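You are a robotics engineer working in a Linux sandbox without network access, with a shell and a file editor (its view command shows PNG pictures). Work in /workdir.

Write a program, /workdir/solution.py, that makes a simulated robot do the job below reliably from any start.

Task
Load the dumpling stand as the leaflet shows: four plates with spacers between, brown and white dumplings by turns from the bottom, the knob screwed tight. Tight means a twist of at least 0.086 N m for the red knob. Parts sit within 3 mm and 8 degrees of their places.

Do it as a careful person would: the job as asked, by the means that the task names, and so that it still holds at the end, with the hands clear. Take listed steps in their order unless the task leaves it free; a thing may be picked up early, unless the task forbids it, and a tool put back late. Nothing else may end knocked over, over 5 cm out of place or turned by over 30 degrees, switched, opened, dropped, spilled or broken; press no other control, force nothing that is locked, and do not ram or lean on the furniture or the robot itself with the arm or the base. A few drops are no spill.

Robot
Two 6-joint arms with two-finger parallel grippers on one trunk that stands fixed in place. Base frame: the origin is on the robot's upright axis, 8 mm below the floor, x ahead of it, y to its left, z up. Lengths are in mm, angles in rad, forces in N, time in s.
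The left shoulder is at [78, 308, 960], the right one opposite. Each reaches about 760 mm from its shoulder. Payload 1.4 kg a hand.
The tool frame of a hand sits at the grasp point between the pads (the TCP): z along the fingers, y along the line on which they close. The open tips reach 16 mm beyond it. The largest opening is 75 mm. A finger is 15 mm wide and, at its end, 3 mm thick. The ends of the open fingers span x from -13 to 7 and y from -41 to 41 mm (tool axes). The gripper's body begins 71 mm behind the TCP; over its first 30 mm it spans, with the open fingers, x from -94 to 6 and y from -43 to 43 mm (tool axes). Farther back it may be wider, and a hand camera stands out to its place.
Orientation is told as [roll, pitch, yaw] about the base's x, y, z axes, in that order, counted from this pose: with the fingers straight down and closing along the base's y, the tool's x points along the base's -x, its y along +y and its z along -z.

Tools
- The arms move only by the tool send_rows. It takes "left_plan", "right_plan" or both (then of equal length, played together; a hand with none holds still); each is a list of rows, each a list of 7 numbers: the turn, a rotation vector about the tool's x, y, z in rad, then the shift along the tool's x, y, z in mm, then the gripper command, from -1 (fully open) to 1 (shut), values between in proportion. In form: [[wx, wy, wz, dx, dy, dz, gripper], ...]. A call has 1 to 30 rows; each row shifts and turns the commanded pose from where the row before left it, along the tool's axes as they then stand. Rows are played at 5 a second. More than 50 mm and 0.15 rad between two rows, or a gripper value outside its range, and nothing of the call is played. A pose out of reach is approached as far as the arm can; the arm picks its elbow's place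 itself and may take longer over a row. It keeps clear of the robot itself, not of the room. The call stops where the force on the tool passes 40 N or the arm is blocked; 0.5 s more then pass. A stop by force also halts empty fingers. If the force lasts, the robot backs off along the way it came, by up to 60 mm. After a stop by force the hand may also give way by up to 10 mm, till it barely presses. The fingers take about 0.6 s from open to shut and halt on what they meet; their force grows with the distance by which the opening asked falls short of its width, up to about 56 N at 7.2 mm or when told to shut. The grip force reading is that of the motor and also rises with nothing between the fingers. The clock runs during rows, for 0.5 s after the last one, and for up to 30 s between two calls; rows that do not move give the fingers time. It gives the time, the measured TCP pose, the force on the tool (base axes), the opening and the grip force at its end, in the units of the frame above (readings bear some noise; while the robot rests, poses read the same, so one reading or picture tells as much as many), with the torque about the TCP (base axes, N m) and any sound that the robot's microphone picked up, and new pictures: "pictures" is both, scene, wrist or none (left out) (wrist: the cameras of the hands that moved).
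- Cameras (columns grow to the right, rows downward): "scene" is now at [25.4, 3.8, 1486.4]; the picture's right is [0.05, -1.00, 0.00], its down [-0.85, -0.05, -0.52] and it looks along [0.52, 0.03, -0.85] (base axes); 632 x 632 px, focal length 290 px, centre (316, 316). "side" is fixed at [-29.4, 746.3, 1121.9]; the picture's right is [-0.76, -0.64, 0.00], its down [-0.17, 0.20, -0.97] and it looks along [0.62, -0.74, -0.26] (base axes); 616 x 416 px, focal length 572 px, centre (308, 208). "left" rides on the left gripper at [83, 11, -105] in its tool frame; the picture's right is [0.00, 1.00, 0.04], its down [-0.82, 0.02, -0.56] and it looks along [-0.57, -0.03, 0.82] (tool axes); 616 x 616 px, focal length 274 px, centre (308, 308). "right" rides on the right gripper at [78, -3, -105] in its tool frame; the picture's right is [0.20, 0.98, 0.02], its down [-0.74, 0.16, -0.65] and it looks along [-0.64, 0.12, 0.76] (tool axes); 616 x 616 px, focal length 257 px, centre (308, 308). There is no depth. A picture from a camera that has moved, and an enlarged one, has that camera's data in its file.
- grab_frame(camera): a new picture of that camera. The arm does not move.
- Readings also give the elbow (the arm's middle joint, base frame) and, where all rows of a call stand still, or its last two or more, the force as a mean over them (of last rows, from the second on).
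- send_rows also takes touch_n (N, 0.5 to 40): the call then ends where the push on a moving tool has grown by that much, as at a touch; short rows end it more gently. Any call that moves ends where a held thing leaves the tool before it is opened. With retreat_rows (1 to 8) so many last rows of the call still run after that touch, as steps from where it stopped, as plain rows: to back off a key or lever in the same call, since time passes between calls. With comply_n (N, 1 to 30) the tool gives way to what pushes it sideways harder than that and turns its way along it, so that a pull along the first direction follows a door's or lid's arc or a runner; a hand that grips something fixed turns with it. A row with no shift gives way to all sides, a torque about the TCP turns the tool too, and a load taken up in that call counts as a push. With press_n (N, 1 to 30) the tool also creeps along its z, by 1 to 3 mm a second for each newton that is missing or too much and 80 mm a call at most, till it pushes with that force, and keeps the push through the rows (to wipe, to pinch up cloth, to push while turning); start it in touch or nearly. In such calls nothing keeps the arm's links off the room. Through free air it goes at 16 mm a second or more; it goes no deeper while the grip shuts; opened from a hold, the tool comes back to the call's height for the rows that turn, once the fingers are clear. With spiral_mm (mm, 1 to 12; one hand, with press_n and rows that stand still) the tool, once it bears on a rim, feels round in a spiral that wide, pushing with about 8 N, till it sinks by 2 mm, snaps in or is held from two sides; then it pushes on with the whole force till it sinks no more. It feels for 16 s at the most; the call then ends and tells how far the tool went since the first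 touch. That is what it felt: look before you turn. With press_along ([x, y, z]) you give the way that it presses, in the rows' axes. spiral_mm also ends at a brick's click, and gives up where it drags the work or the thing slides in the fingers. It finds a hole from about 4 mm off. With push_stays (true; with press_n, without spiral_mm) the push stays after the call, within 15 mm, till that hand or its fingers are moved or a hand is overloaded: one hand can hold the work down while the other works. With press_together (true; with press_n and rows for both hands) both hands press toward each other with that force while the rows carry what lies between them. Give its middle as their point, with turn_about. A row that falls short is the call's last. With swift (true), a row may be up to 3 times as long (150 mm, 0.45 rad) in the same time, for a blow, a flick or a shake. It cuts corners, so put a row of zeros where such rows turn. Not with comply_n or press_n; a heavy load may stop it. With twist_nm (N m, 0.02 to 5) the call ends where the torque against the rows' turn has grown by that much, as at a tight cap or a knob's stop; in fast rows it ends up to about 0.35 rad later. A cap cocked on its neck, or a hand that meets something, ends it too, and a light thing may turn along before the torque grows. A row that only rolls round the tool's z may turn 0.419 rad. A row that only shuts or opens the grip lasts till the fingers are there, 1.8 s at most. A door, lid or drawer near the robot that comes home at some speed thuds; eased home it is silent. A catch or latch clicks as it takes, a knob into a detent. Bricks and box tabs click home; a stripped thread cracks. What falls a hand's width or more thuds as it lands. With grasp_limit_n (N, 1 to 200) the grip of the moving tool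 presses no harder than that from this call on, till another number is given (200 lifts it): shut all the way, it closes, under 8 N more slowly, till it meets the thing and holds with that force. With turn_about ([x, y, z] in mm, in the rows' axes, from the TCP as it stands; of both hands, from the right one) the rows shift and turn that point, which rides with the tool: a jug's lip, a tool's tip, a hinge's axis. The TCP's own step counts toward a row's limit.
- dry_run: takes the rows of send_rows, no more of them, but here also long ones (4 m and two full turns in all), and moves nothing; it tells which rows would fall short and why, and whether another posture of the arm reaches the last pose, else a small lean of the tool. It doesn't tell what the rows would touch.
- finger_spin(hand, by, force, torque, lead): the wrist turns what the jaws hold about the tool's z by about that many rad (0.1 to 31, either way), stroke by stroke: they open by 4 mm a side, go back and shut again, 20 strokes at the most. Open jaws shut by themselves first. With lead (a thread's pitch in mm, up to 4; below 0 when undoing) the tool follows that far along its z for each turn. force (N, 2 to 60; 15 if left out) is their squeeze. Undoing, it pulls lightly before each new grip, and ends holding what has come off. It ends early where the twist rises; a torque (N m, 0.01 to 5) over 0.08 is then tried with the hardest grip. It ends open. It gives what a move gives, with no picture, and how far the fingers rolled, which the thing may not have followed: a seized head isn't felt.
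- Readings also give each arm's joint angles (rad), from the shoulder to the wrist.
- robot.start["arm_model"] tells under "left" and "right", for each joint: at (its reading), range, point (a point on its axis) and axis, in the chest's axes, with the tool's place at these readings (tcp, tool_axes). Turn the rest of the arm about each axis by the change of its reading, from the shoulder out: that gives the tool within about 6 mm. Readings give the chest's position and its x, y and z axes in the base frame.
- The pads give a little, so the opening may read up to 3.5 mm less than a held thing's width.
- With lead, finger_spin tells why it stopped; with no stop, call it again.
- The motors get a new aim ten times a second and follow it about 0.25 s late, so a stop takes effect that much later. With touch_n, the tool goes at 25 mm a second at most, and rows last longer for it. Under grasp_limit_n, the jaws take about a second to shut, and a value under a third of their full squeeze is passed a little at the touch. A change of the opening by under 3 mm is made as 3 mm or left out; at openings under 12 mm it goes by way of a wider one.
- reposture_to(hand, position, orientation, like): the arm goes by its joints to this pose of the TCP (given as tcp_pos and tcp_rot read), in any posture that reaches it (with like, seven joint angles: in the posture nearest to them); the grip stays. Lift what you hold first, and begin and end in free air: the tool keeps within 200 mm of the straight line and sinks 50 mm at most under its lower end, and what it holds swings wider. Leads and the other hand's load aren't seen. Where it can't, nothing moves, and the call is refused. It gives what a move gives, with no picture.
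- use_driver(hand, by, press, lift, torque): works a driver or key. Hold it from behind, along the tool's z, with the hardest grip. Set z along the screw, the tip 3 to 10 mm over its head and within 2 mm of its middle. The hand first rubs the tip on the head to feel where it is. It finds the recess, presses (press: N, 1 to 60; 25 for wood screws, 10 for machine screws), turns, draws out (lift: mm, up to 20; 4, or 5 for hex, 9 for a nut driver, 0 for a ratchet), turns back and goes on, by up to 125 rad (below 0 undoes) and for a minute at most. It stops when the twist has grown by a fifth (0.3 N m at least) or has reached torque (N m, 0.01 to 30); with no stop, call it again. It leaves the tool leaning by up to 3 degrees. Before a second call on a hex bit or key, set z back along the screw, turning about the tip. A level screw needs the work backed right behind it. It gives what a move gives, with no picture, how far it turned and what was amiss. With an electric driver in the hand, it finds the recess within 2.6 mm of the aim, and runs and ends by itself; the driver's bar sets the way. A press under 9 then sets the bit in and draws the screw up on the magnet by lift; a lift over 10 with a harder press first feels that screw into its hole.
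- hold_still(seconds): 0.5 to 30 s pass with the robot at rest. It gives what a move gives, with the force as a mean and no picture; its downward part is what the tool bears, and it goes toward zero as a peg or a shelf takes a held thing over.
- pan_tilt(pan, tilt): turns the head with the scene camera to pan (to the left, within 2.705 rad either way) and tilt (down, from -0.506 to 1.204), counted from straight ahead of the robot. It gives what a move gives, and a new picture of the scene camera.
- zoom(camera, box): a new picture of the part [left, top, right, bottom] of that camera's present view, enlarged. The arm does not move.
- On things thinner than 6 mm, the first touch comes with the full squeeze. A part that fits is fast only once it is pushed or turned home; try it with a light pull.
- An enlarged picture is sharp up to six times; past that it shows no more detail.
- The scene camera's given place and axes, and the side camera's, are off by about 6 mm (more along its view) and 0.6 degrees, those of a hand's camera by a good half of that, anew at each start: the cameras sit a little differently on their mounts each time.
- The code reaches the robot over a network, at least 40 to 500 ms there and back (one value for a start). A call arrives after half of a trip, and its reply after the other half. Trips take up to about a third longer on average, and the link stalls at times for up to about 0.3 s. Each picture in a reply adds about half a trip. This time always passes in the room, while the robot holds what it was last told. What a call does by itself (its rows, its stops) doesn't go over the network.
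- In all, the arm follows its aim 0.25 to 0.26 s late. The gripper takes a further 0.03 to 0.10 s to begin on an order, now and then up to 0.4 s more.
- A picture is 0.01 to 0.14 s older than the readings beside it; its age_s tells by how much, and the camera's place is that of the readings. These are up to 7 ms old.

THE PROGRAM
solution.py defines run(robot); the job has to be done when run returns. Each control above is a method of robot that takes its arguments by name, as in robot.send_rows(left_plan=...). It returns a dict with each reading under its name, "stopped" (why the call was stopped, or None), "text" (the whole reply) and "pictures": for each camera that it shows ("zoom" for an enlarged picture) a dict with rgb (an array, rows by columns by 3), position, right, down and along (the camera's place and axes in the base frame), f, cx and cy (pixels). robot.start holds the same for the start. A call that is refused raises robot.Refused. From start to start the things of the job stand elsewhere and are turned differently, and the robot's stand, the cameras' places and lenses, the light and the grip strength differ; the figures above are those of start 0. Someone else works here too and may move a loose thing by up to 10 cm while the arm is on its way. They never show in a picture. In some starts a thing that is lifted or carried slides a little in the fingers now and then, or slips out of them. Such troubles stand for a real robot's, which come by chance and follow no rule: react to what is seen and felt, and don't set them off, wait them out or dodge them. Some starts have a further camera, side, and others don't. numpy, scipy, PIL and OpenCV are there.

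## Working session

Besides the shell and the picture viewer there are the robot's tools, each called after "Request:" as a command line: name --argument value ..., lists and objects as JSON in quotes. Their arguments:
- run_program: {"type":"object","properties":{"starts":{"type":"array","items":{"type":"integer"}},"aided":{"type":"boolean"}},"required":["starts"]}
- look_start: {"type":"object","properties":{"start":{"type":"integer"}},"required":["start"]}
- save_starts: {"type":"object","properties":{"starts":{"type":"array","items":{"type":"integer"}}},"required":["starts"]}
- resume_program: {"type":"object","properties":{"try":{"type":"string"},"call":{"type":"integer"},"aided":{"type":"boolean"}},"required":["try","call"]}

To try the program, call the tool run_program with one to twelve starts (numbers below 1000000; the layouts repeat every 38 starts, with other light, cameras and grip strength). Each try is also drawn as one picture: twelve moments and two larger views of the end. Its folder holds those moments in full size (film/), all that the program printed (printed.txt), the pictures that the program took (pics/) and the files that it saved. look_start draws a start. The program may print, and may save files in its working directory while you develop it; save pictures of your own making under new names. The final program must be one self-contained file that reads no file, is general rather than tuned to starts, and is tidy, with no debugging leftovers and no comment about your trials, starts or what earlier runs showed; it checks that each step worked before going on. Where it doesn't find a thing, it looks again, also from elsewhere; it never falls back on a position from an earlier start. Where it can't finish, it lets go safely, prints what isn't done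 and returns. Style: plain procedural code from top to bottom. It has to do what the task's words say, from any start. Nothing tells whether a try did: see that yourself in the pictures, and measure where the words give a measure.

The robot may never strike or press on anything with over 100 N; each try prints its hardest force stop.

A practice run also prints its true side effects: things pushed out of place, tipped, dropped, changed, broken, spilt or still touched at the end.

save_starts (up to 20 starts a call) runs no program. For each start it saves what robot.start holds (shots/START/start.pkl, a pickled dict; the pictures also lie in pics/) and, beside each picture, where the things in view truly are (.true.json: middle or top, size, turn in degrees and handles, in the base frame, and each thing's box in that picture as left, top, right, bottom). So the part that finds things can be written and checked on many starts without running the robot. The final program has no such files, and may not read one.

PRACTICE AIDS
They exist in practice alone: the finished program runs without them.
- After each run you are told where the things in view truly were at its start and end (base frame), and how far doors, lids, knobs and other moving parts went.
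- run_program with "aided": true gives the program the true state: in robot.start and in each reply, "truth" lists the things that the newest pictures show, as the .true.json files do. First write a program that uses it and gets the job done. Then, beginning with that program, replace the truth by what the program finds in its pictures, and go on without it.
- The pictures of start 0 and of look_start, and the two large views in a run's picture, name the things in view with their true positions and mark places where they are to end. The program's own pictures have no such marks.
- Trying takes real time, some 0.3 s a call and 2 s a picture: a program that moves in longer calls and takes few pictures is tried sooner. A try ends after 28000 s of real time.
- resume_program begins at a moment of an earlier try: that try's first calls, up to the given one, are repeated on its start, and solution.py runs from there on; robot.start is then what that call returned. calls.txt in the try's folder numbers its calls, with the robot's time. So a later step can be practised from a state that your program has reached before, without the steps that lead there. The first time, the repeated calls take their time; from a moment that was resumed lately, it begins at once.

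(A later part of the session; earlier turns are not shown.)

```bash
cd /workdir && cat src/3_vision.py
```

```text
# ---------------------------------------------------------------- seeing

def outline(kind, eye, step):
    """Points and tangents of the edges that a full-size part shows to an eye given in its frame."""
    points, tangents = [], []
    for centre, profile in PROFILES[kind]:
        e = eye - centre
        away, facing = norm(e[:2]), bearing(e)
        slopes = np.diff(np.array(profile)[:, :2], axis=0)
        for i, (r, z, mark) in enumerate(profile[:-1]):
            if mark and (mark < 3 or e[2] > .3 * away):
                a = np.linspace(0, 2 * np.pi, int(np.clip(2 * np.pi * r / step, 16, 120)), endpoint=False)
                below, above = (dz * (away * np.cos(a) - r) > dr * (e[2] - z) for dr, dz in slopes[i - 1:i + 1])
                shows = (below ^ above, below | above, below & above)[mark - 1]
                if mark == 3 and slopes[i - 1, 1] < 0:
                    t = slopes[i - 1, 1] / (z - e[2])
                    shows &= abs((1 - t) * r * np.exp(1j * a) + t * away) < profile[i - 1][0] - 1
                a = facing + a[shows]
                points.append(centre + np.c_[r * np.cos(a), r * np.sin(a), z + 0 * a])
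                tangents.append(np.c_[-np.sin(a), np.cos(a), 0 * a])
            dr, dz = slopes[i]
            if dz > .5 and abs(r + dr * (e[2] - z) / dz) < away:
                n = max(1, int(np.hypot(dr, dz) / step))
                t = (np.arange(n) + .5) / n
                for a in facing + np.array([1, -1]) * np.arccos((r + dr * (e[2] - z) / dz) / away):
                    points.append(centre + np.c_[(r + t * dr) * np.cos(a), (r + t * dr) * np.sin(a), z + t * dz])
                    tangents.append(np.tile([dr * np.cos(a), dr * np.sin(a), dz], (n, 1)) / np.hypot(dr, dz))
    points, tangents = np.vstack(points), np.vstack(tangents)
    own = {'plate': SOLIDS['plate'][1:2], 'knob': SOLIDS['knob'], 'stand': SOLIDS['stand'][1:]}.get(kind, [])
    free = ~hidden(eye, points, [(np.eye(4), body) for body in own], -1)
    return points[free], tangents[free]


def hidden(eye, points, bodies, margin):
    """Which of the points are hidden from the eye by the bodies, each given with its inverse pose."""
    result = np.zeros(len(points), bool)
    for back, body in bodies:
        start = apply(back, eye)
        rays = apply(back, points) - start
        nearest = np.clip(rays @ (body['centre'] - start) / (rays ** 2).sum(1), 0, 1)
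        near = norm(start + nearest[:, None] * rays - body['centre'], axis=1) < body['reach'] + margin
        if near.any():
            rate = rays[near] @ body['planes'][:, :3].T + 1e-9
            t = (margin - body['planes'] @ np.r_[start, 1]) / rate
            result[near] |= np.where(rate < 0, t, 0).max(1) < np.where(rate > 0, t, 1).min(1)
    return result


def project(picture, points):
    return [picture['cx'], picture['cy']] + picture['f'] * points[..., :2] / np.maximum(points[..., 2:], 1)


def sample(image, pixels):
    return cv2.remap(image, np.clip(pixels - .5, -9, 2000).astype(np.float32), None, cv2.INTER_LINEAR)


def normals(picture, T, points, tangents):
    pixels = project(picture, apply(T, points))
    along = project(picture, apply(T, points + .01 * tangents)) - pixels
    return pixels, along[:, ::-1] * [-1, 1] / (norm(along, axis=1, keepdims=True) + 1e-12)


def edge_score(picture, pixels, across, blur):
    """How well each column of pixels lies on edges that run the right way."""
    if blur not in picture:
        gx, gy = (cv2.Sobel(picture['smooth'], cv2.CV_32F, i, 1 - i) / 8 for i in (1, 0))
        xx, xy, yy = (gx * gx).sum(2), (gx * gy).sum(2), (gy * gy).sum(2)
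        picture[blur] = cv2.GaussianBlur(np.dstack([xx - yy, 2 * xy]) / (xx + yy + 40)[..., None], (0, 0), blur)
    way = np.c_[across[:, 0] ** 2 - across[:, 1] ** 2, 2 * across.prod(1)]
    return np.einsum('nkc,nc->k', sample(picture[blur], pixels), way) / len(way)


def nearest_edges(picture, pixels, across, reach):
    """The distance across the outline to the picture's edge at each pixel, and that edge's strength."""
    k = np.arange(-np.ceil(reach) - 1, np.ceil(reach) + 1.01, .5)
    line = pixels[:, None] + k[:, None] * across[:, None]
    along = (across[:, ::-1] * [1, -1])[:, None]
    colours = sum(sample(picture['smooth'], line + side * along) for side in (-1.5, 0, 1.5)) / 3
    g = norm(colours[:, 2:] - colours[:, :-2], axis=2)
    k = k[2:-2]
    peaks = (g[:, 1:-1] >= g[:, :-2]) & (g[:, 1:-1] > g[:, 2:])
    j = (peaks * np.sqrt(g[:, 1:-1]) * np.exp(-.5 * (k / reach) ** 2)).argmax(1)
    before, peak, after = (g[np.arange(len(j)), j + i] for i in range(3))
    return k[j] + .25 * (before - after) / np.minimum(before - 2 * peak + after, -1e-6), peak * peaks.any(1)


def blockers(picture, part):
    bodies = [(inv(sized(where(other))), body) for other in known_parts() if other is not part
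              for body in SOLIDS[other['kind']]]
    return bodies + picture['arms']


def match(picture, part):
    """Fits a part's outline. Gives the shares of it on edges and in view, how far it had to move, and the fit."""
    camera, kind, scale = picture['camera'], part['kind'], MODEL['scale']
    T = inv(where(camera)) @ where(part)
    size = picture['rgb'].shape[1::-1]
    pixel = norm(apply(T, [0, 0, HEIGHT[kind] / 2])) / picture['f']
    squash = np.eye(3)
    if kind == 'dumpling' and part['state'] == 'held':
        squash -= (1 - part['on']['gap'] / 2 / RADIUS[kind] / scale) * np.outer(*[part['pose'][1, :3]] * 2)
    eye = inv(squash) @ inv(T)[:3, 3] / scale
    points, tangents = np.array(outline(kind, eye, np.clip(2 * pixel, 1, 3))) @ squash
    ahead = apply(sized(T), points)
    pixels = project(picture, ahead)
    seen = (pixels > 6).all(1) & (pixels < np.subtract(size, 6)).all(1) & (ahead[:, 2] > 30)
    if seen.sum() > 12:
        seen[seen] = ~hidden(where(camera)[:3, 3], apply(where(camera), ahead[seen]), blockers(picture, part), 1)
    if seen.sum() <= 12 or seen.mean() < .12 or RADIUS[kind] < 5 * pixel or kind == 'plate' and eye[2] < -5:
        return 0, 0, 0, None
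    points, tangents = points[seen], tangents[seen]

    # The variables: the part's pose against the camera, the common scale, and a swelling of this outline alone.
    G = np.vstack([sensitivity(part) - adjoint(inv(T)) @ sensitivity(camera), np.eye(1, UNKNOWNS),
                   np.zeros(UNKNOWNS)])
    noise = np.hypot(ROUGHNESS[kind], .3 * pixel)
    own = np.r_[[.6 * noise] * 3, [.5 * noise / max(RADIUS[kind], HEIGHT[kind])] * 3, 1e-4,
                .003 + .7 * noise / RADIUS[kind]]
    prior = G @ MODEL['cov'] @ G.T + np.diag(own ** 2)
    swell = points - [0, 0, MIDDLE[kind]]
    flow = np.dstack([np.tile(axis, (len(points), 1)) for axis in np.eye(3)]
                     + [np.cross(axis, scale * points) for axis in np.eye(3)] + [points, swell])

    def predict(step):
        moved = T @ motion(step)
        shape = (scale + step[6]) * points + step[7] * swell
        pixels, across = normals(picture, moved, shape, tangents)
        v, dv = apply(moved, shape)[..., None], moved[:3, :3] @ flow
        slope = picture['f'] * (dv[:, :2] - v[:, :2] * dv[:, 2:] / v[:, 2:]) / v[:, 2:]
        return pixels, across, slope, np.einsum('nc,nck->nk', across, slope)

    step = np.zeros(8)
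    pixels, across, slope, A = predict(step)
    spread = np.sqrt(((A @ prior) * A).sum(1).mean())
    root, best, width = np.linalg.cholesky(prior), np.zeros(8), 1.7
    while width * spread > 1.5:
        draws = best + width * np.vstack([np.zeros(8), RNG.normal(size=(500, 8))])
        few = slice(None, None, len(points) // 120 + 1)
        moved = pixels[few, None] + (slope[few] @ root @ (draws - best).T).transpose(0, 2, 1)
        score = edge_score(picture, moved, across[few], 3 if width * spread > 6 else 1.5)
        best = draws[(score - .003 * (draws ** 2).sum(1)).argmax()]
        step, width = root @ best, width / 3
        pixels, across, slope, A = predict(step)
    sigma = noise / pixel
    for reach in np.array([4, 3, 2.5, 2, 1.5]) + 1.5 * sigma:
        offsets, strength = nearest_edges(picture, pixels, across, reach)
        offsets = np.clip(offsets, -2 * reach, 2 * reach)
        target, miss = offsets + A @ step, offsets
        for _ in range(3):
            weight = (strength > 4) / (1 + (3 * miss / reach) ** 2) ** 2 / sigma ** 2
            weight *= min(.5, np.sqrt(3 / len(points)))
            information = A.T @ (A * weight[:, None])
            step = np.linalg.solve(inv(prior) + information, A.T @ (weight * target))
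            miss = target - A @ step
        pixels, across, slope, A = predict(step)
    quality = np.mean((abs(miss) < .5 + 1.2 * sigma) & (strength > 6))
    surprise = step @ np.linalg.solve(prior, step)
    trace('fit', picture, part, pixels, quality, surprise, seen.mean(), spread, step)
    return quality * (surprise < 30), seen.mean(), surprise, (G, prior, information, step)


def fit(picture, part, least=.55):
    """Refines the model by a part's outline, and weighs up how far the picture bears the part out."""
    quality, share, _, result = match(picture, part)
    part['doubts'] = np.clip(part['doubts'] + 4 * share * (.5 - quality), 0, 3)
    if quality >= least:
        absorb(*result)
        part['seen'] = True
    return quality >= least


def confirmed(part):
    return part['seen'] and part['doubts'] < .5


def seek(picture, node, moves, group):
    """Makes that one of the moves of a node with which a group of parts fits the picture best."""
    start, scores = node['pose'], []
    for move in moves:
        node['pose'] = start @ move
        quality, share, surprise = np.array([match(picture, part)[:3] for part in group]).T
        weights = share * [RADIUS[part['kind']] for part in group]
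        scores.append(quality * np.exp(-surprise / 60) @ weights / (weights.sum() + 5))
    node['pose'] = start @ moves[np.argmax(scores)]
    trace('seek', node, scores)


def prepare(name, picture):
    arms = [(inv(where(arm['on']) @ arm['frames'][joint]), body) for side, arm in ARMS.items()
            for joint, body in arm_solids(side, arm['gap'])[:3 if side == name else None]]
    return dict(picture, camera=CAMERAS[name], arms=arms,
                smooth=cv2.GaussianBlur(picture['rgb'].astype(np.float32), (0, 0), .8))


def orient(picture):
    """Finds roughly how a camera on an arm that is not yet calibrated is turned."""
    camera = picture['camera']
    rays, across = [], []
    for part in known_parts():
        T = sized(inv(where(camera)) @ where(part))
        points, tangents = outline(part['kind'], inv(T)[:3, 3], 8)
        rays.append(apply(T, points)[::2])
        across.append(normals(picture, T, points, tangents)[1][::2])
    rays, across = np.vstack(rays), np.vstack(across)
    free = ~hidden(where(camera)[:3, 3], apply(where(camera), rays), picture['arms'], 3)
    best = np.zeros(3)
    for blur, step, n in ((3, .014, 11), (1.5, .005, 3)):
        turns = best + step * np.array(list(itertools.product(range(-n, n + 1), repeat=3)))
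        scores = [edge_score(picture, project(picture, (rays[free] @ Rotation.from_rotvec(some).as_matrix())
                                              .transpose(1, 0, 2)), across[free], blur)
                  for some in np.array_split(turns, 20)]
        best = turns[np.concatenate(scores).argmax()]
    G = sensitivity(camera)[3:]
    absorb(G, G @ MODEL['cov'] @ G.T, np.eye(3) / .015 ** 2, best)


def study(picture):
    """Fits all known parts in a picture, the large and near ones first."""
    G = sensitivity(picture['camera'])[3:]
    if np.trace(G @ MODEL['cov'] @ G.T) > .045 ** 2:
        orient(picture)
    eye = where(picture['camera'])[:3, 3]
    for part in sorted(known_parts(), key=lambda p: norm(where(p)[:3, 3] - eye) / RADIUS[p['kind']]):
        fit(picture, part)
    trace('look', picture)


def colour_mask(picture, colour):
    r, g, b = np.moveaxis(picture['smooth'] + 5, 2, 0)
    light = np.percentile(g, 90)
    return {'red': (r > 2 * g) & (r > 1.8 * b),
            'black': (np.maximum(r, g) < .45 * light) & (r < 1.35 * g) & (g < 1.3 * r),
            'brown': (r > 1.15 * g) & (r < 2.2 * g) & (g < .7 * light),
            'white': (g > .6 * light) & (b > .6 * r) & (g < 1.2 * r),
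            'green': (g > 1.2 * r) & (g > 1.4 * b)}[colour].astype(np.float32)


def on_board(picture, pixels, height):
    """Where the rays through the pixels pass that height over the board, in the board's frame."""
    T = inv(where(MODEL['board'])) @ where(picture['camera'])
    rays = np.c_[(pixels - [picture['cx'], picture['cy']]) / picture['f'], np.ones(len(pixels))] @ T[:3, :3].T
    return T[:3, 3] + rays * (height - T[2, 3]) / rays[:, 2:]


def resting_poses(kind):
    """The ways in which a full-size part can lie, with its middle over the origin, as far as its outline tells."""
    if kind == 'plate':
        return [turn(2, a * DEG) for a in range(0, 120, 8)]
    if kind in ('stand', 'dumpling'):
        return [shift(0, 0, TRAY_FLOOR * (kind == 'dumpling'))]
    height, tip, ways = {'knob': (14.8, 80, range(0, 360, 20)), 'spacer': (9, 90, range(-80, 81, 20))}[kind]
    return [np.eye(4)] + [shift(0, 0, height) @ turn(2, a * DEG) @ turn(1, tip * DEG) @ shift(0, 0, -MIDDLE[kind])
                          for a in ways]


def pleat_score(picture, pose):
    """How well the ripples of light on a dumpling run toward its tip, if it has that pose."""
    T = sized(inv(where(picture['camera'])) @ pose)
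    heights, a = np.linspace(6, 29, 10)[:, None], np.arange(0, 360, 3) * DEG
    radii = np.interp(heights, *np.array(BUN)[1:-1, 1::-1].T)
    points = np.dstack([radii * np.cos(a), radii * np.sin(a), heights + 0 * a])
    facing = (points - [0, 0, 12]) @ inv(T)[:3, 3] > 5.5 * norm(inv(T)[:3, 3])
    light = np.where(facing, np.log(sample(picture['smooth'], project(picture, apply(T, points))).sum(2) + 20), np.nan)
    ripples = np.nan_to_num(np.tanh(25 * (2 * light - np.roll(light, 3, 1) - np.roll(light, -3, 1))))
    return (ripples[3:] * ripples[:-3]).sum() / 100


def find_axis(picture, part):
    """Tips an upright dumpling over in the model if its pleats clearly show that it leans or lies."""
    poses = [shift(*middle(part)) @ turn(2, a * DEG) @ turn(1, tip * DEG)
             @ shift(0, 0, -MIDDLE['dumpling'] * MODEL['scale'])
             for tip in (30, 60, 90, 110, 130) for a in range(0, 360, 12)]
    scores = [pleat_score(picture, T) for T in poses]
    trace('axis', part, pleat_score(picture, where(part)), max(scores), poses[np.argmax(scores)])
    if max(scores) > pleat_score(picture, where(part)) + .3:
        attach(part, part['on'], inv(where(part['on'])) @ poses[np.argmax(scores)], [3, 3, 3, .15, .15, .05])


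def pose_scores(picture, spots, T, points, tangents, blur):
    view = inv(where(picture['camera'])) @ where(MODEL['board'])
    across = normals(picture, view @ shift(*spots.mean(0)) @ T, points, tangents)[1]
    rays = apply(view @ T, points)[:, None]
    return np.concatenate([edge_score(picture, project(picture, rays + some @ view[:3, :3].T), across, blur)
                           for some in np.array_split(spots, len(spots) // 4000 + 1)])


def candidates(picture, kind, colour, floor, farthest):
    """Places in a picture where such a part may lie on a floor: (score, pose on the board, picture)."""
    eye = (inv(where(MODEL['board'])) @ where(picture['camera']))[:3, 3]
    rows, columns = np.mgrid[:picture['rgb'].shape[0]:2, :picture['rgb'].shape[1]:2]
    spots = on_board(picture, np.c_[columns.ravel(), rows.ravel()] + .5, floor + MIDDLE[kind]) - [0, 0, MIDDLE[kind]]
    width = min(RADIUS[kind], 20) * picture['f'] / np.median(norm(spots - eye, axis=1))
    if colour == 'steel':
        sizes, rim = [.94, .98, 1.02, 1.06], rings([(RADIUS[kind], MIDDLE[kind])])
        likely = np.max([pose_scores(picture, spots, sized(np.eye(4)), size * rim, np.cross([0, 0, .02], rim), 1.5)
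                         for size in sizes], axis=0) - .22
    else:
        sizes, mask = [1], colour_mask(picture, colour)
        inner, outer = (cv2.GaussianBlur(mask, (0, 0), k * width)[::2, ::2].ravel() for k in (.5, 2))
        edges = pose_scores(picture, spots, sized(np.eye(4)), *outline(kind, eye - np.median(spots, axis=0), 3), 3)
        likely = (inner > .6) * (edges + (inner - outer) / 2) - .15
    peaks = (likely > 0) & (likely == cv2.dilate(likely.reshape(rows.shape), np.ones((int(width) | 1,) * 2)).ravel())
    within = norm(spots[:, :2] - on_rod(0)[:2], axis=1) < 62 if floor else spots[:, 0] < farthest
    found = []
    for peak in spots[peaks & within & (spots[:, 0] > 170) & (abs(spots[:, 1]) < 750)]:
        near = spots[norm(spots - peak, axis=1) < MIDDLE[kind]]
        tries = []
        for rest, size in itertools.product(resting_poses(kind), sizes):
            points, tangents = outline(kind, apply(inv(rest), eye - peak), 2 + RADIUS[kind] / 10)
            scores = pose_scores(picture, near, sized(rest), size * points, tangents, 1.5)
            tries.append((scores.max() - .03 * lean_of(rest), shift(*near[scores.argmax()]) @ rest, picture))
            if len(tries) >= len(sizes) and max(t[0] for t in tries) < .12:
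                break
        found.append(max(tries, key=lambda t: t[0]))
    return found


def find_missing(pictures):
    """Looks for the missing parts on the board, and for small ones also on the top plate."""
    for kind, colour in dict.fromkeys((part['kind'], part['colour']) for part in parts(state='missing')):
        floors = [0] + [plate['pose'][2, 3] + 4 for plate in tiers()[-1:] if kind != 'plate']
        farthest = max(part['home'][0] + 115 if 'home' in part else 830
                       for part in parts(kind=kind, state='missing') + [MODEL['stand']])
        found = [entry for picture in pictures for floor in floors
                 for entry in candidates(picture, kind, colour, floor, farthest)]
        for score, pose, picture in sorted(found, key=lambda entry: -entry[0]):
            wanted = parts(kind=kind, colour=colour, state='missing')
            if not wanted or score < (.35 if colour == 'white' else .2):
                break
            part = wanted[0]
            rest = [3, 3, 3, .08, .08, .15] if kind == 'dumpling' or 'home' in part else [3, 3, .2, .003, .003, .15]
            attach(part, MODEL['board'], pose, np.abs(adjoint(inv(pose) * [1, 1, 1, 0])) @ rest)
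            taken = [(middle(other), 1.4 * min(RADIUS[kind], RADIUS[other['kind']], 20)) for other in known_parts()]
            taken += [(middle(other), 55) for other in parts(kind='plate', state='loose')]
            taken += [(point, 11) for point in MODEL['vacant'] if picture['camera'] is CAMERAS['scene']]
            apart = all(norm(middle(part) - point) > radius for point, radius in taken)
            if apart and kind == 'dumpling':
                find_axis(picture, part)
            if apart and fit(picture, part, {'steel': .55, 'white': .75}.get(colour, .65)):
                part.update(state='loose', doubts=0)
                part.setdefault('home', np.r_[middle(part)[:2], TRAY_FLOOR * (kind == 'dumpling')])
            trace('candidate', part, score, apart)


def find_tray(pictures):
    """Points on the rim of the tray, whose green lining lies round the dumplings."""
    green = []
    for picture in pictures:
        mask = cv2.morphologyEx(colour_mask(picture, 'green'), cv2.MORPH_OPEN, np.ones((5, 5)))
        green.append(on_board(picture, np.argwhere(mask)[::5, ::-1], 8)[:, :2])
    green = np.vstack(green)
    dumplings = [middle(part)[:2] for part in parts(kind='dumpling', state='loose')]
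    green = green[norm(green - np.median(dumplings, axis=0), axis=1) < 260] if dumplings else []
    if len(green) > 500:
        centre, size, angle = cv2.minAreaRect(green.astype(np.float32))
        corners = cv2.boxPoints((centre, np.add(size, 8), angle))
        rim = np.vstack([np.linspace(a, b, 50) for a, b in zip(corners, np.roll(corners, 1, 0))])
        MODEL['tray'] = np.c_[rim, np.full(len(rim), TRAY_RIM)]
```

```bash
cd /workdir && cat src/1_geometry.py src/2_model.py
```

```text
"""Loads the dumpling stand: plate, three dumplings and spacer, tier by tier, then screws the knob on.

Cameras, arms and parts are nodes of one model with a common covariance. Every picture refines it by
fitting the parts' outlines, which also calibrates the arms. Lengths are in mm, angles in rad.
"""
import contextlib
import itertools

import cv2
import numpy as np
from scipy.spatial import ConvexHull, cKDTree
from scipy.spatial.transform import Rotation

DEG = np.pi / 180
SIDE = {'left': 1, 'right': -1}
OTHER = {'left': 'right', 'right': 'left'}
RNG = np.random.default_rng(0)
norm = np.linalg.norm
inv = np.linalg.inv


# ---------------------------------------------------------------- poses and kinematics

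JOINT_AXES = (2, 1, 1, 1, 2, 0)
LINKS = ((20, 0, 0), (0, 0, 264), (245, 0, 60), (74, 0, 0), (0, 0, 0), (166.3, 0, -44))
JOINT_LIMITS = np.array([1.7, 1.5, 3.05, 1.536, 1.536, 2.06])
GEAR_PLAY = .0035
DOWN = np.diag([-1., 1, -1, 1])


def motion(v):
    """The pose given by a shift and a rotation vector."""
    T = np.eye(4)
    T[:3, :3] = cv2.Rodrigues(np.array(v[3:6], float))[0]
    T[:3, 3] = v[:3]
    return T


def vector(T):
    return np.r_[T[:3, 3], cv2.Rodrigues(T[:3, :3].copy())[0].ravel()]


def shift(x, y, z):
    return np.array([[1, 0, 0, x], [0, 1, 0, y], [0, 0, 1, z], [0, 0, 0, 1.]])


def turn(axis, angle):
    T = np.eye(4)
    i, j = (axis + 1) % 3, (axis + 2) % 3
    T[i, i] = T[j, j] = np.cos(angle)
    T[j, i] = np.sin(angle)
    T[i, j] = -T[j, i]
    return T


def apply(T, points):
    return np.asarray(points) @ T[:3, :3].T + T[:3, 3]


def adjoint(T):
    x, y, z = T[:3, 3]
    A = np.zeros((6, 6))
    A[:3, :3] = A[3:, 3:] = T[:3, :3]
    A[:3, 3:] = np.array([[0, -z, y], [z, 0, -x], [-y, x, 0]]) @ T[:3, :3]
    return A


def wrap(angle, period=2 * np.pi):
    return (angle + period / 2) % period - period / 2


def bearing(v):
    return np.arctan2(v[1], v[0])


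def lean_of(T):
    return np.arccos(np.clip(T[2, 2], -1, 1))


def raised(T, height):
    return shift(0, 0, height) @ T


def attitude(heading, tilt):
    """A hand whose fingers close level and are tilted from straight down toward the heading."""
    return turn(2, heading) @ turn(1, -tilt) @ DOWN


def between(A, B, step, angle=0.12):
    """Poses along the straight way from A to B, without A."""
    v = vector(inv(A) @ B)
    n = int(max(norm(v[:3]) / step, norm(v[3:]) / angle)) + 1
    return [A @ motion(v * k / n) for k in range(1, n + 1)]


def arm_base(side):
    return shift(60, 300 * SIDE[side], 960)


def chain(q):
    """The frames of the six joints and of the tool, in the arm's base."""
    T = np.eye(4)
    frames = []
    for axis, angle, link in zip(JOINT_AXES, q - [0, 0, np.pi / 2, 0, 0, 0], LINKS):
        frames.append(T @ turn(axis, angle))
        T = frames[-1] @ shift(*link)
    return frames + [T @ turn(1, np.pi / 2)]


def jacobian(frames):
    back = inv(frames[6])
    return np.array([adjoint(back @ F)[:, 3 + axis] for F, axis in zip(frames, JOINT_AXES)]).T


def solve(T):
    """The joint angles for a tool pose in the arm's base, and how far the arm is from full stretch."""
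    wrist = apply(T, [-44, 0, -166.3])
    swing = bearing(wrist)
    R = turn(2, -swing) @ T
    yaw = np.arcsin(np.clip(R[1, 2], -1, 1))
    pitch = np.arctan2(-R[0, 2], -R[2, 2]) + np.pi / 2
    rest = turn(2, -yaw) @ turn(1, -pitch) @ R
    roll = np.arctan2(rest[2, 1], rest[1, 1])
    out, up = norm(wrist[:2]) - 20 - 74 * np.cos(pitch), wrist[2] + 74 * np.sin(pitch)
    upper, fore, span = 264, np.hypot(245, 60), np.hypot(out, up)
    bend = np.arccos(np.clip((span ** 2 - upper ** 2 - fore ** 2) / (2 * upper * fore), -1, 1))
    shoulder = np.arctan2(out, up) - np.arctan2(fore * np.sin(bend), upper + fore * np.cos(bend))
    elbow = bend + np.arctan2(60, 245)
    nod = pitch + np.pi / 2 - shoulder - elbow
    return np.array([swing, shoulder, elbow, nod, yaw, roll]), (upper + fore - span) / 120


def agility(q):
    """How far the arm is from the singular postures of its elbow and wrist, from 0 to 1."""
    return np.sin(q[2] - np.arctan2(60, 245)) * np.cos(q[4])


def gravity_torques(frames):
    torques = np.zeros(6)
    origins = np.array([F[:3, 3] for F in frames[:6]])
    axes = np.array([F[:3, axis] for F, axis in zip(frames, JOINT_AXES)])
    for joint, mass, centre in ((1, 1.3, (0, 0, 132)), (2, .95, (122, 0, 30)), (3, .83, (70, 0, 30)),
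                                (5, .6, (81, 0, 0))):
        lever = apply(frames[joint], centre) - origins
        torques[:joint + 1] += (9.81e-3 * mass * (lever[:, 0] * axes[:, 1] - lever[:, 1] * axes[:, 0]))[:joint + 1]
    return torques


# ---------------------------------------------------------------- shapes at full size

ROD_TOP, COLLAR_TOP, WELL_RING, WELL_FLOOR, TRAY_FLOOR, TRAY_RIM = 195, 15.6, 40, 2.8, 4, 14
HEIGHT = {'stand': ROD_TOP, 'plate': 24, 'spacer': 22, 'knob': 42.2, 'dumpling': 36.6}
RADIUS = {'stand': 56.5, 'plate': 69, 'spacer': 9, 'knob': 15.5, 'dumpling': 18}
MIDDLE = {'stand': 6, 'plate': 11, 'spacer': 11, 'knob': 23, 'dumpling': 14}
ROUGHNESS = {'stand': .15, 'plate': .2, 'spacer': .15, 'knob': .45, 'dumpling': .55}
WELLS = [turn(2, k * 120 * DEG) @ shift(WELL_RING, 0, 0) for k in range(3)]

# Turned profiles as (radius, height, mark). A ring marked 1 shows as a silhouette, 2 as a ridge, 3 as a groove.
BUN = [(0, 0, 0), (13, 0, 1), (16.1, 3.1, 1), (17.8, 8.3, 1), (18, 14.5, 1), (15.5, 20.7, 1), (10.5, 27, 1),
       (4.4, 32.1, 1), (1.4, 36.6, 1), (0, 36.6, 0)]
PROFILES = {
    'stand': [((0, 0, 0), [(0, 0, 0), (56.5, 0, 1), (56.5, 6.3, 2), (13, 8.5, 3), (11.1, 15.6, 2), (4, 15.6, 0),
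                           (4, 191, 1), (2, 195, 1), (0, 195, 0)])],
    'plate': [((0, 0, 0), [(0, 10, 0), (69, 10, 0), (69, 11, 2), (9, 11, 0), (9, 23.7, 2), (4.6, 24, 2),
                           (4.6, 23.9, 0)])]
    + [(well[:3, 3], [(26, 11, 0), (24, 11, 2), (15, WELL_FLOOR, 3), (0, WELL_FLOOR, 0)]) for well in WELLS],
    'spacer': [((0, 0, 0), [(0, 0, 0), (9, .3, 1), (9, 21.7, 2), (4.6, 22, 2), (4.6, 21.9, 0)])],
    'knob': [((0, 0, 0), [(0, 0, 0), (11, 0, 1), (11, 23, 0), (15.5, 26, 1), (15.5, 38.7, 1), (12.2, 42.2, 1),
                          (0, 42.2, 0)])],
    'dumpling': [((0, 0, 0), BUN)],
}


def rings(profile):
    """Points on circles round the z axis."""
    return np.array([(r * np.cos(a), r * np.sin(a), z) for r, z, *_ in profile
                     for a in np.linspace(0, 2 * np.pi, int(8 + r / 2), endpoint=False)])


def solid(points):
    """A convex body: its corners, its face planes and a ball round it."""
    points = np.array(points, float)
    hull = ConvexHull(points)
    centre = (points.min(0) + points.max(0)) / 2
    return {'corners': points[hull.vertices], 'planes': np.unique(hull.equations.round(3), axis=0),
            'centre': centre, 'reach': norm(points - centre, axis=1).max()}


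def box(xs, ys, zs):
    return solid(list(itertools.product(xs, ys, zs)))


def cylinder(r, low, high):
    return solid(rings([(r, low), (r, high)]))


SOLIDS = {
    'stand': [cylinder(56.5, 0, 6.3), cylinder(11.5, 0, COLLAR_TOP), cylinder(4, 0, 193)],
    'plate': [cylinder(69, 9.5, 11), cylinder(9, 0, 24)]
    + [solid(apply(well, rings([(16, 2), (24, 10)]))) for well in WELLS],
    'spacer': [cylinder(9, 0, 22)],
    'knob': [cylinder(11, 0, 26), solid(rings([(11, 23), (15.5, 26), (15.5, 38.7), (12.2, 42.2)]))],
    'dumpling': [solid(rings([(13, 0), (18, 7), (17.5, 17), (1, 36.6)]))],
}
SKINS = {
    'stand': rings([(56.5, 6.3), (35, 7), (12, COLLAR_TOP)] + [(4, z) for z in range(27, ROD_TOP + 1, 8)]),
    'plate': np.vstack([rings([(69, 11), (9, 18), (9, 24)])] + [apply(well, rings([(24, 11)])) for well in WELLS]),
    'spacer': rings([(9, 8), (9, 15), (9, 22)]),
    'knob': rings([(11, 0), (11, 12), (15.5, 26), (15.5, 38.7), (12, 42.2)]),
    'dumpling': rings(BUN[1:-1]),
}

# The hand in the tool frame. A finger is given as (x, z, thickness).
FINGER = [(7, 16, 3), (-5, 16, 3), (7, -50, 27), (7, -65, 27), (-91, -50, 25), (-93, -65, 27)]
HAND = [box((-93, 6), (-45, 45), (-65, -90)), box((-75, -13), (-31, 31), (-90, -200)),
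        box((-20, 80), (-12, 12), (-110, -130))]
WRIST = box((-30, 104), (-36, 36), (-30, 75))
FOREARM = box((0, 245), (-36, 36), (25, 95))


# ---------------------------------------------------------------- the model of arms, cameras and parts

UNKNOWNS = 215
MODEL = {'used': 1, 'scale': .96, 'cov': np.zeros((UNKNOWNS, UNKNOWNS))}
NODES, PARTS, LOADED, ARMS, CAMERAS = [], [], [], {}, {}

# An arm's unknowns: joint offsets, sag under gravity, gear play, and a rest that changes with the posture.
ARM_MEAN = np.r_[np.zeros(6), .0008, .0005, .007, .007, GEAR_PLAY, 0, np.zeros(6)]
ARM_REST = np.array([.002, .001, .001, .002, .003, .003])
ARM_SIGMA = np.r_[.012, .012, .006, .01, .05, .05, .001, .001, .004, .004, .0015, .003, ARM_REST]


def new_node(size=6, **fields):
    node = dict(fields, at=slice(MODEL['used'], MODEL['used'] + size))
    MODEL['used'] += size
    NODES.append(node)
    return node


def loosen(node, sigma):
    MODEL['cov'][node['at'], node['at']] += np.diag(np.square(sigma))


def attach(node, parent, pose, sigma):
    """Puts a node on a parent, with an uncertainty of its own."""
    node.update(on=parent, pose=pose)
    MODEL['cov'][node['at']] = 0
    MODEL['cov'][:, node['at']] = 0
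    loosen(node, sigma)
    return node


def error_basis(arm, q):
    torques = gravity_torques(chain(q))
    one = np.eye(6)
    return np.c_[one, np.diag(torques)[:, 1:5], one[0] * arm['play'], one[4] * np.tanh(torques[4] / .05), one]


def where(node):
    """A node's true pose in the base frame."""
    return np.eye(4) if node is None else where(node['on']) @ node['pose']


def sensitivity(node):
    """How a node moves, in its own axes, with each unknown."""
    if node is None:
        return np.zeros((6, UNKNOWNS))
    J = adjoint(inv(node['pose'])) @ sensitivity(node['on'])
    J[:, node['at']] = jacobian(node['frames']) @ node['basis'] if 'errors' in node else np.eye(6)
    return J


def pose_arm(arm):
    arm['frames'] = chain(arm['q'] + arm['basis'] @ arm['errors'])
    arm['pose'] = arm['frames'][6]


def absorb(G, prior, information, step):
    """Takes in a fit: G maps the unknowns to its variables, which moved by step from their prior."""
    gain = MODEL['cov'] @ G.T
    change = gain @ np.linalg.solve(prior, step)
    cov = MODEL['cov'] - gain @ np.linalg.solve(np.eye(len(G)) + information @ prior, information) @ gain.T
    MODEL['cov'] = (cov + cov.T) / 2
    MODEL['scale'] += change[0]
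    for node in NODES:
        if 'errors' in node:
            node['errors'] += change[node['at']]
            pose_arm(node)
        else:
            node['pose'] = node['pose'] @ motion(change[node['at']])


def read_tool(reply, side):
    T = shift(*reply[side + '_tcp_pos'])
    T[:3, :3] = Rotation.from_euler('xyz', reply[side + '_tcp_rot']).as_matrix()
    return T @ DOWN


def read_camera(picture):
    T = shift(*picture['position'])
    T[:3, :3] = Rotation.from_matrix(np.c_[picture['right'], picture['down'], picture['along']]).as_matrix()
    return T


def read_joints(reply, side):
    """The joint angles, sharpened by the finer reading of the tool's place."""
    j, s = reply[side + '_joint angles'], SIDE[side]
    q = np.array([-s * j[0], j[1], j[3], j[4], s * (j[5] - np.pi / 2), -s * j[6]])
    frames = chain(q)
    weight = np.repeat([.01, 1], 3)
    J = weight[:, None] * jacobian(frames)
    miss = weight * vector(inv(arm_base(side) @ frames[6]) @ read_tool(reply, side))
    return q + np.linalg.solve(np.eye(6) + J.T @ J, J.T @ miss)


def take_readings(reply):
    for side, arm in ARMS.items():
        q = read_joints(reply, side)
        play = np.clip(arm['play'] - (q[0] - arm['q'][0]) / GEAR_PLAY, -1, 1)
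        keep = np.exp(-norm(q - arm['q']) / .8 - np.eye(6)[0] * abs(play - arm['play']) / 15)
        rest = slice(arm['at'].stop - 6, arm['at'].stop)
        MODEL['cov'][rest] *= keep[:, None]
        MODEL['cov'][:, rest] *= keep
        MODEL['cov'][rest, rest] += np.diag((1 - keep ** 2) * ARM_REST ** 2)
        arm['errors'][-6:] *= keep
        arm.update(q=q, play=play, posture=list(reply[side + '_joint angles']), gap=reply[side + '_finger_gap'],
                   squeeze=reply[side + '_gripper_force'])
        arm['basis'] = error_basis(arm, q)
        pose_arm(arm)
    return reply


def build_model(reply):
    MODEL['cov'][0, 0] = .04 ** 2
    MODEL['board'] = attach(new_node(), None, shift(0, 0, 746), [0, 0, 15, 0, 0, 0])
    for side in SIDE:
        base = attach(new_node(), None, arm_base(side), [6, 6, 6, .012, .015, 0])
        q = read_joints(reply, side)
        arm = new_node(len(ARM_MEAN), side=side, errors=ARM_MEAN.copy(), q=q, play=0, grip=-1,
                       aim=read_tool(reply, side), sag=np.zeros(6), friction=FRICTION)
        ARMS[side] = attach(arm, base, np.eye(4), ARM_SIGMA)
        mount = inv(read_tool(reply, side)) @ read_camera(reply['pictures'][side])
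        CAMERAS[side] = attach(new_node(), arm, mount, np.repeat([2.5, .004], 3))
    CAMERAS['scene'] = attach(new_node(), None, read_camera(reply['pictures']['scene']), np.zeros(6))
    for kind, colour, count in (('plate', 'steel', 4), ('stand', 'steel', 1), ('dumpling', 'brown', 6),
                                ('dumpling', 'white', 6), ('knob', 'red', 1), ('spacer', 'black', 3)):
        for _ in range(count):
            PARTS.append(new_node(kind=kind, colour=colour, state='missing', on=None, pose=np.eye(4), doubts=0))
    MODEL.update(stand=parts(kind='stand')[0], views=reply['pictures'], tray=np.zeros((0, 3)), vacant=[], troubles=0)
    take_readings(reply)


def parts(**wanted):
    return [part for part in PARTS if all(part[key] == value for key, value in wanted.items())]


def known_parts():
    return [part for part in PARTS if part['state'] != 'missing']


def sized(T):
    """A part's pose, made to take points of the full-size shape."""
    return T @ np.diag([MODEL['scale']] * 3 + [1])


def middle(part):
    return apply(sized(where(part)), [0, 0, MIDDLE[part['kind']]])


def on_rod(height):
    return apply(sized(where(MODEL['stand'])), [0, 0, height])


def tiers():
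    return [part for part in LOADED if part['kind'] == 'plate']


def threaded(kind):
    """The parts that were let go on the rod and are not yet known to sit well."""
    return [part for part in parts(kind=kind, state='loose') if part['on'] is MODEL['stand']]


def held(side):
    return parts(state='held', side=side)


def carries_stand(side):
    return any(part is MODEL['stand'] for part in held(side))


def arm_solids(side, gap):
    """The bodies of an arm, each with the number of the frame that carries it."""
    fingers = [solid([(x, sign * (gap / 2 + y), z) for x, z, thick in FINGER for y in (0, thick)])
               for sign in (1, -1)]
    camera = solid(apply(CAMERAS[side]['pose'], list(itertools.product((-12, 12), (-12, 12), (-26, -1)))))
    return [(6, body) for body in fingers + HAND + [camera]] + [(3, WRIST), (2, FOREARM)]
```

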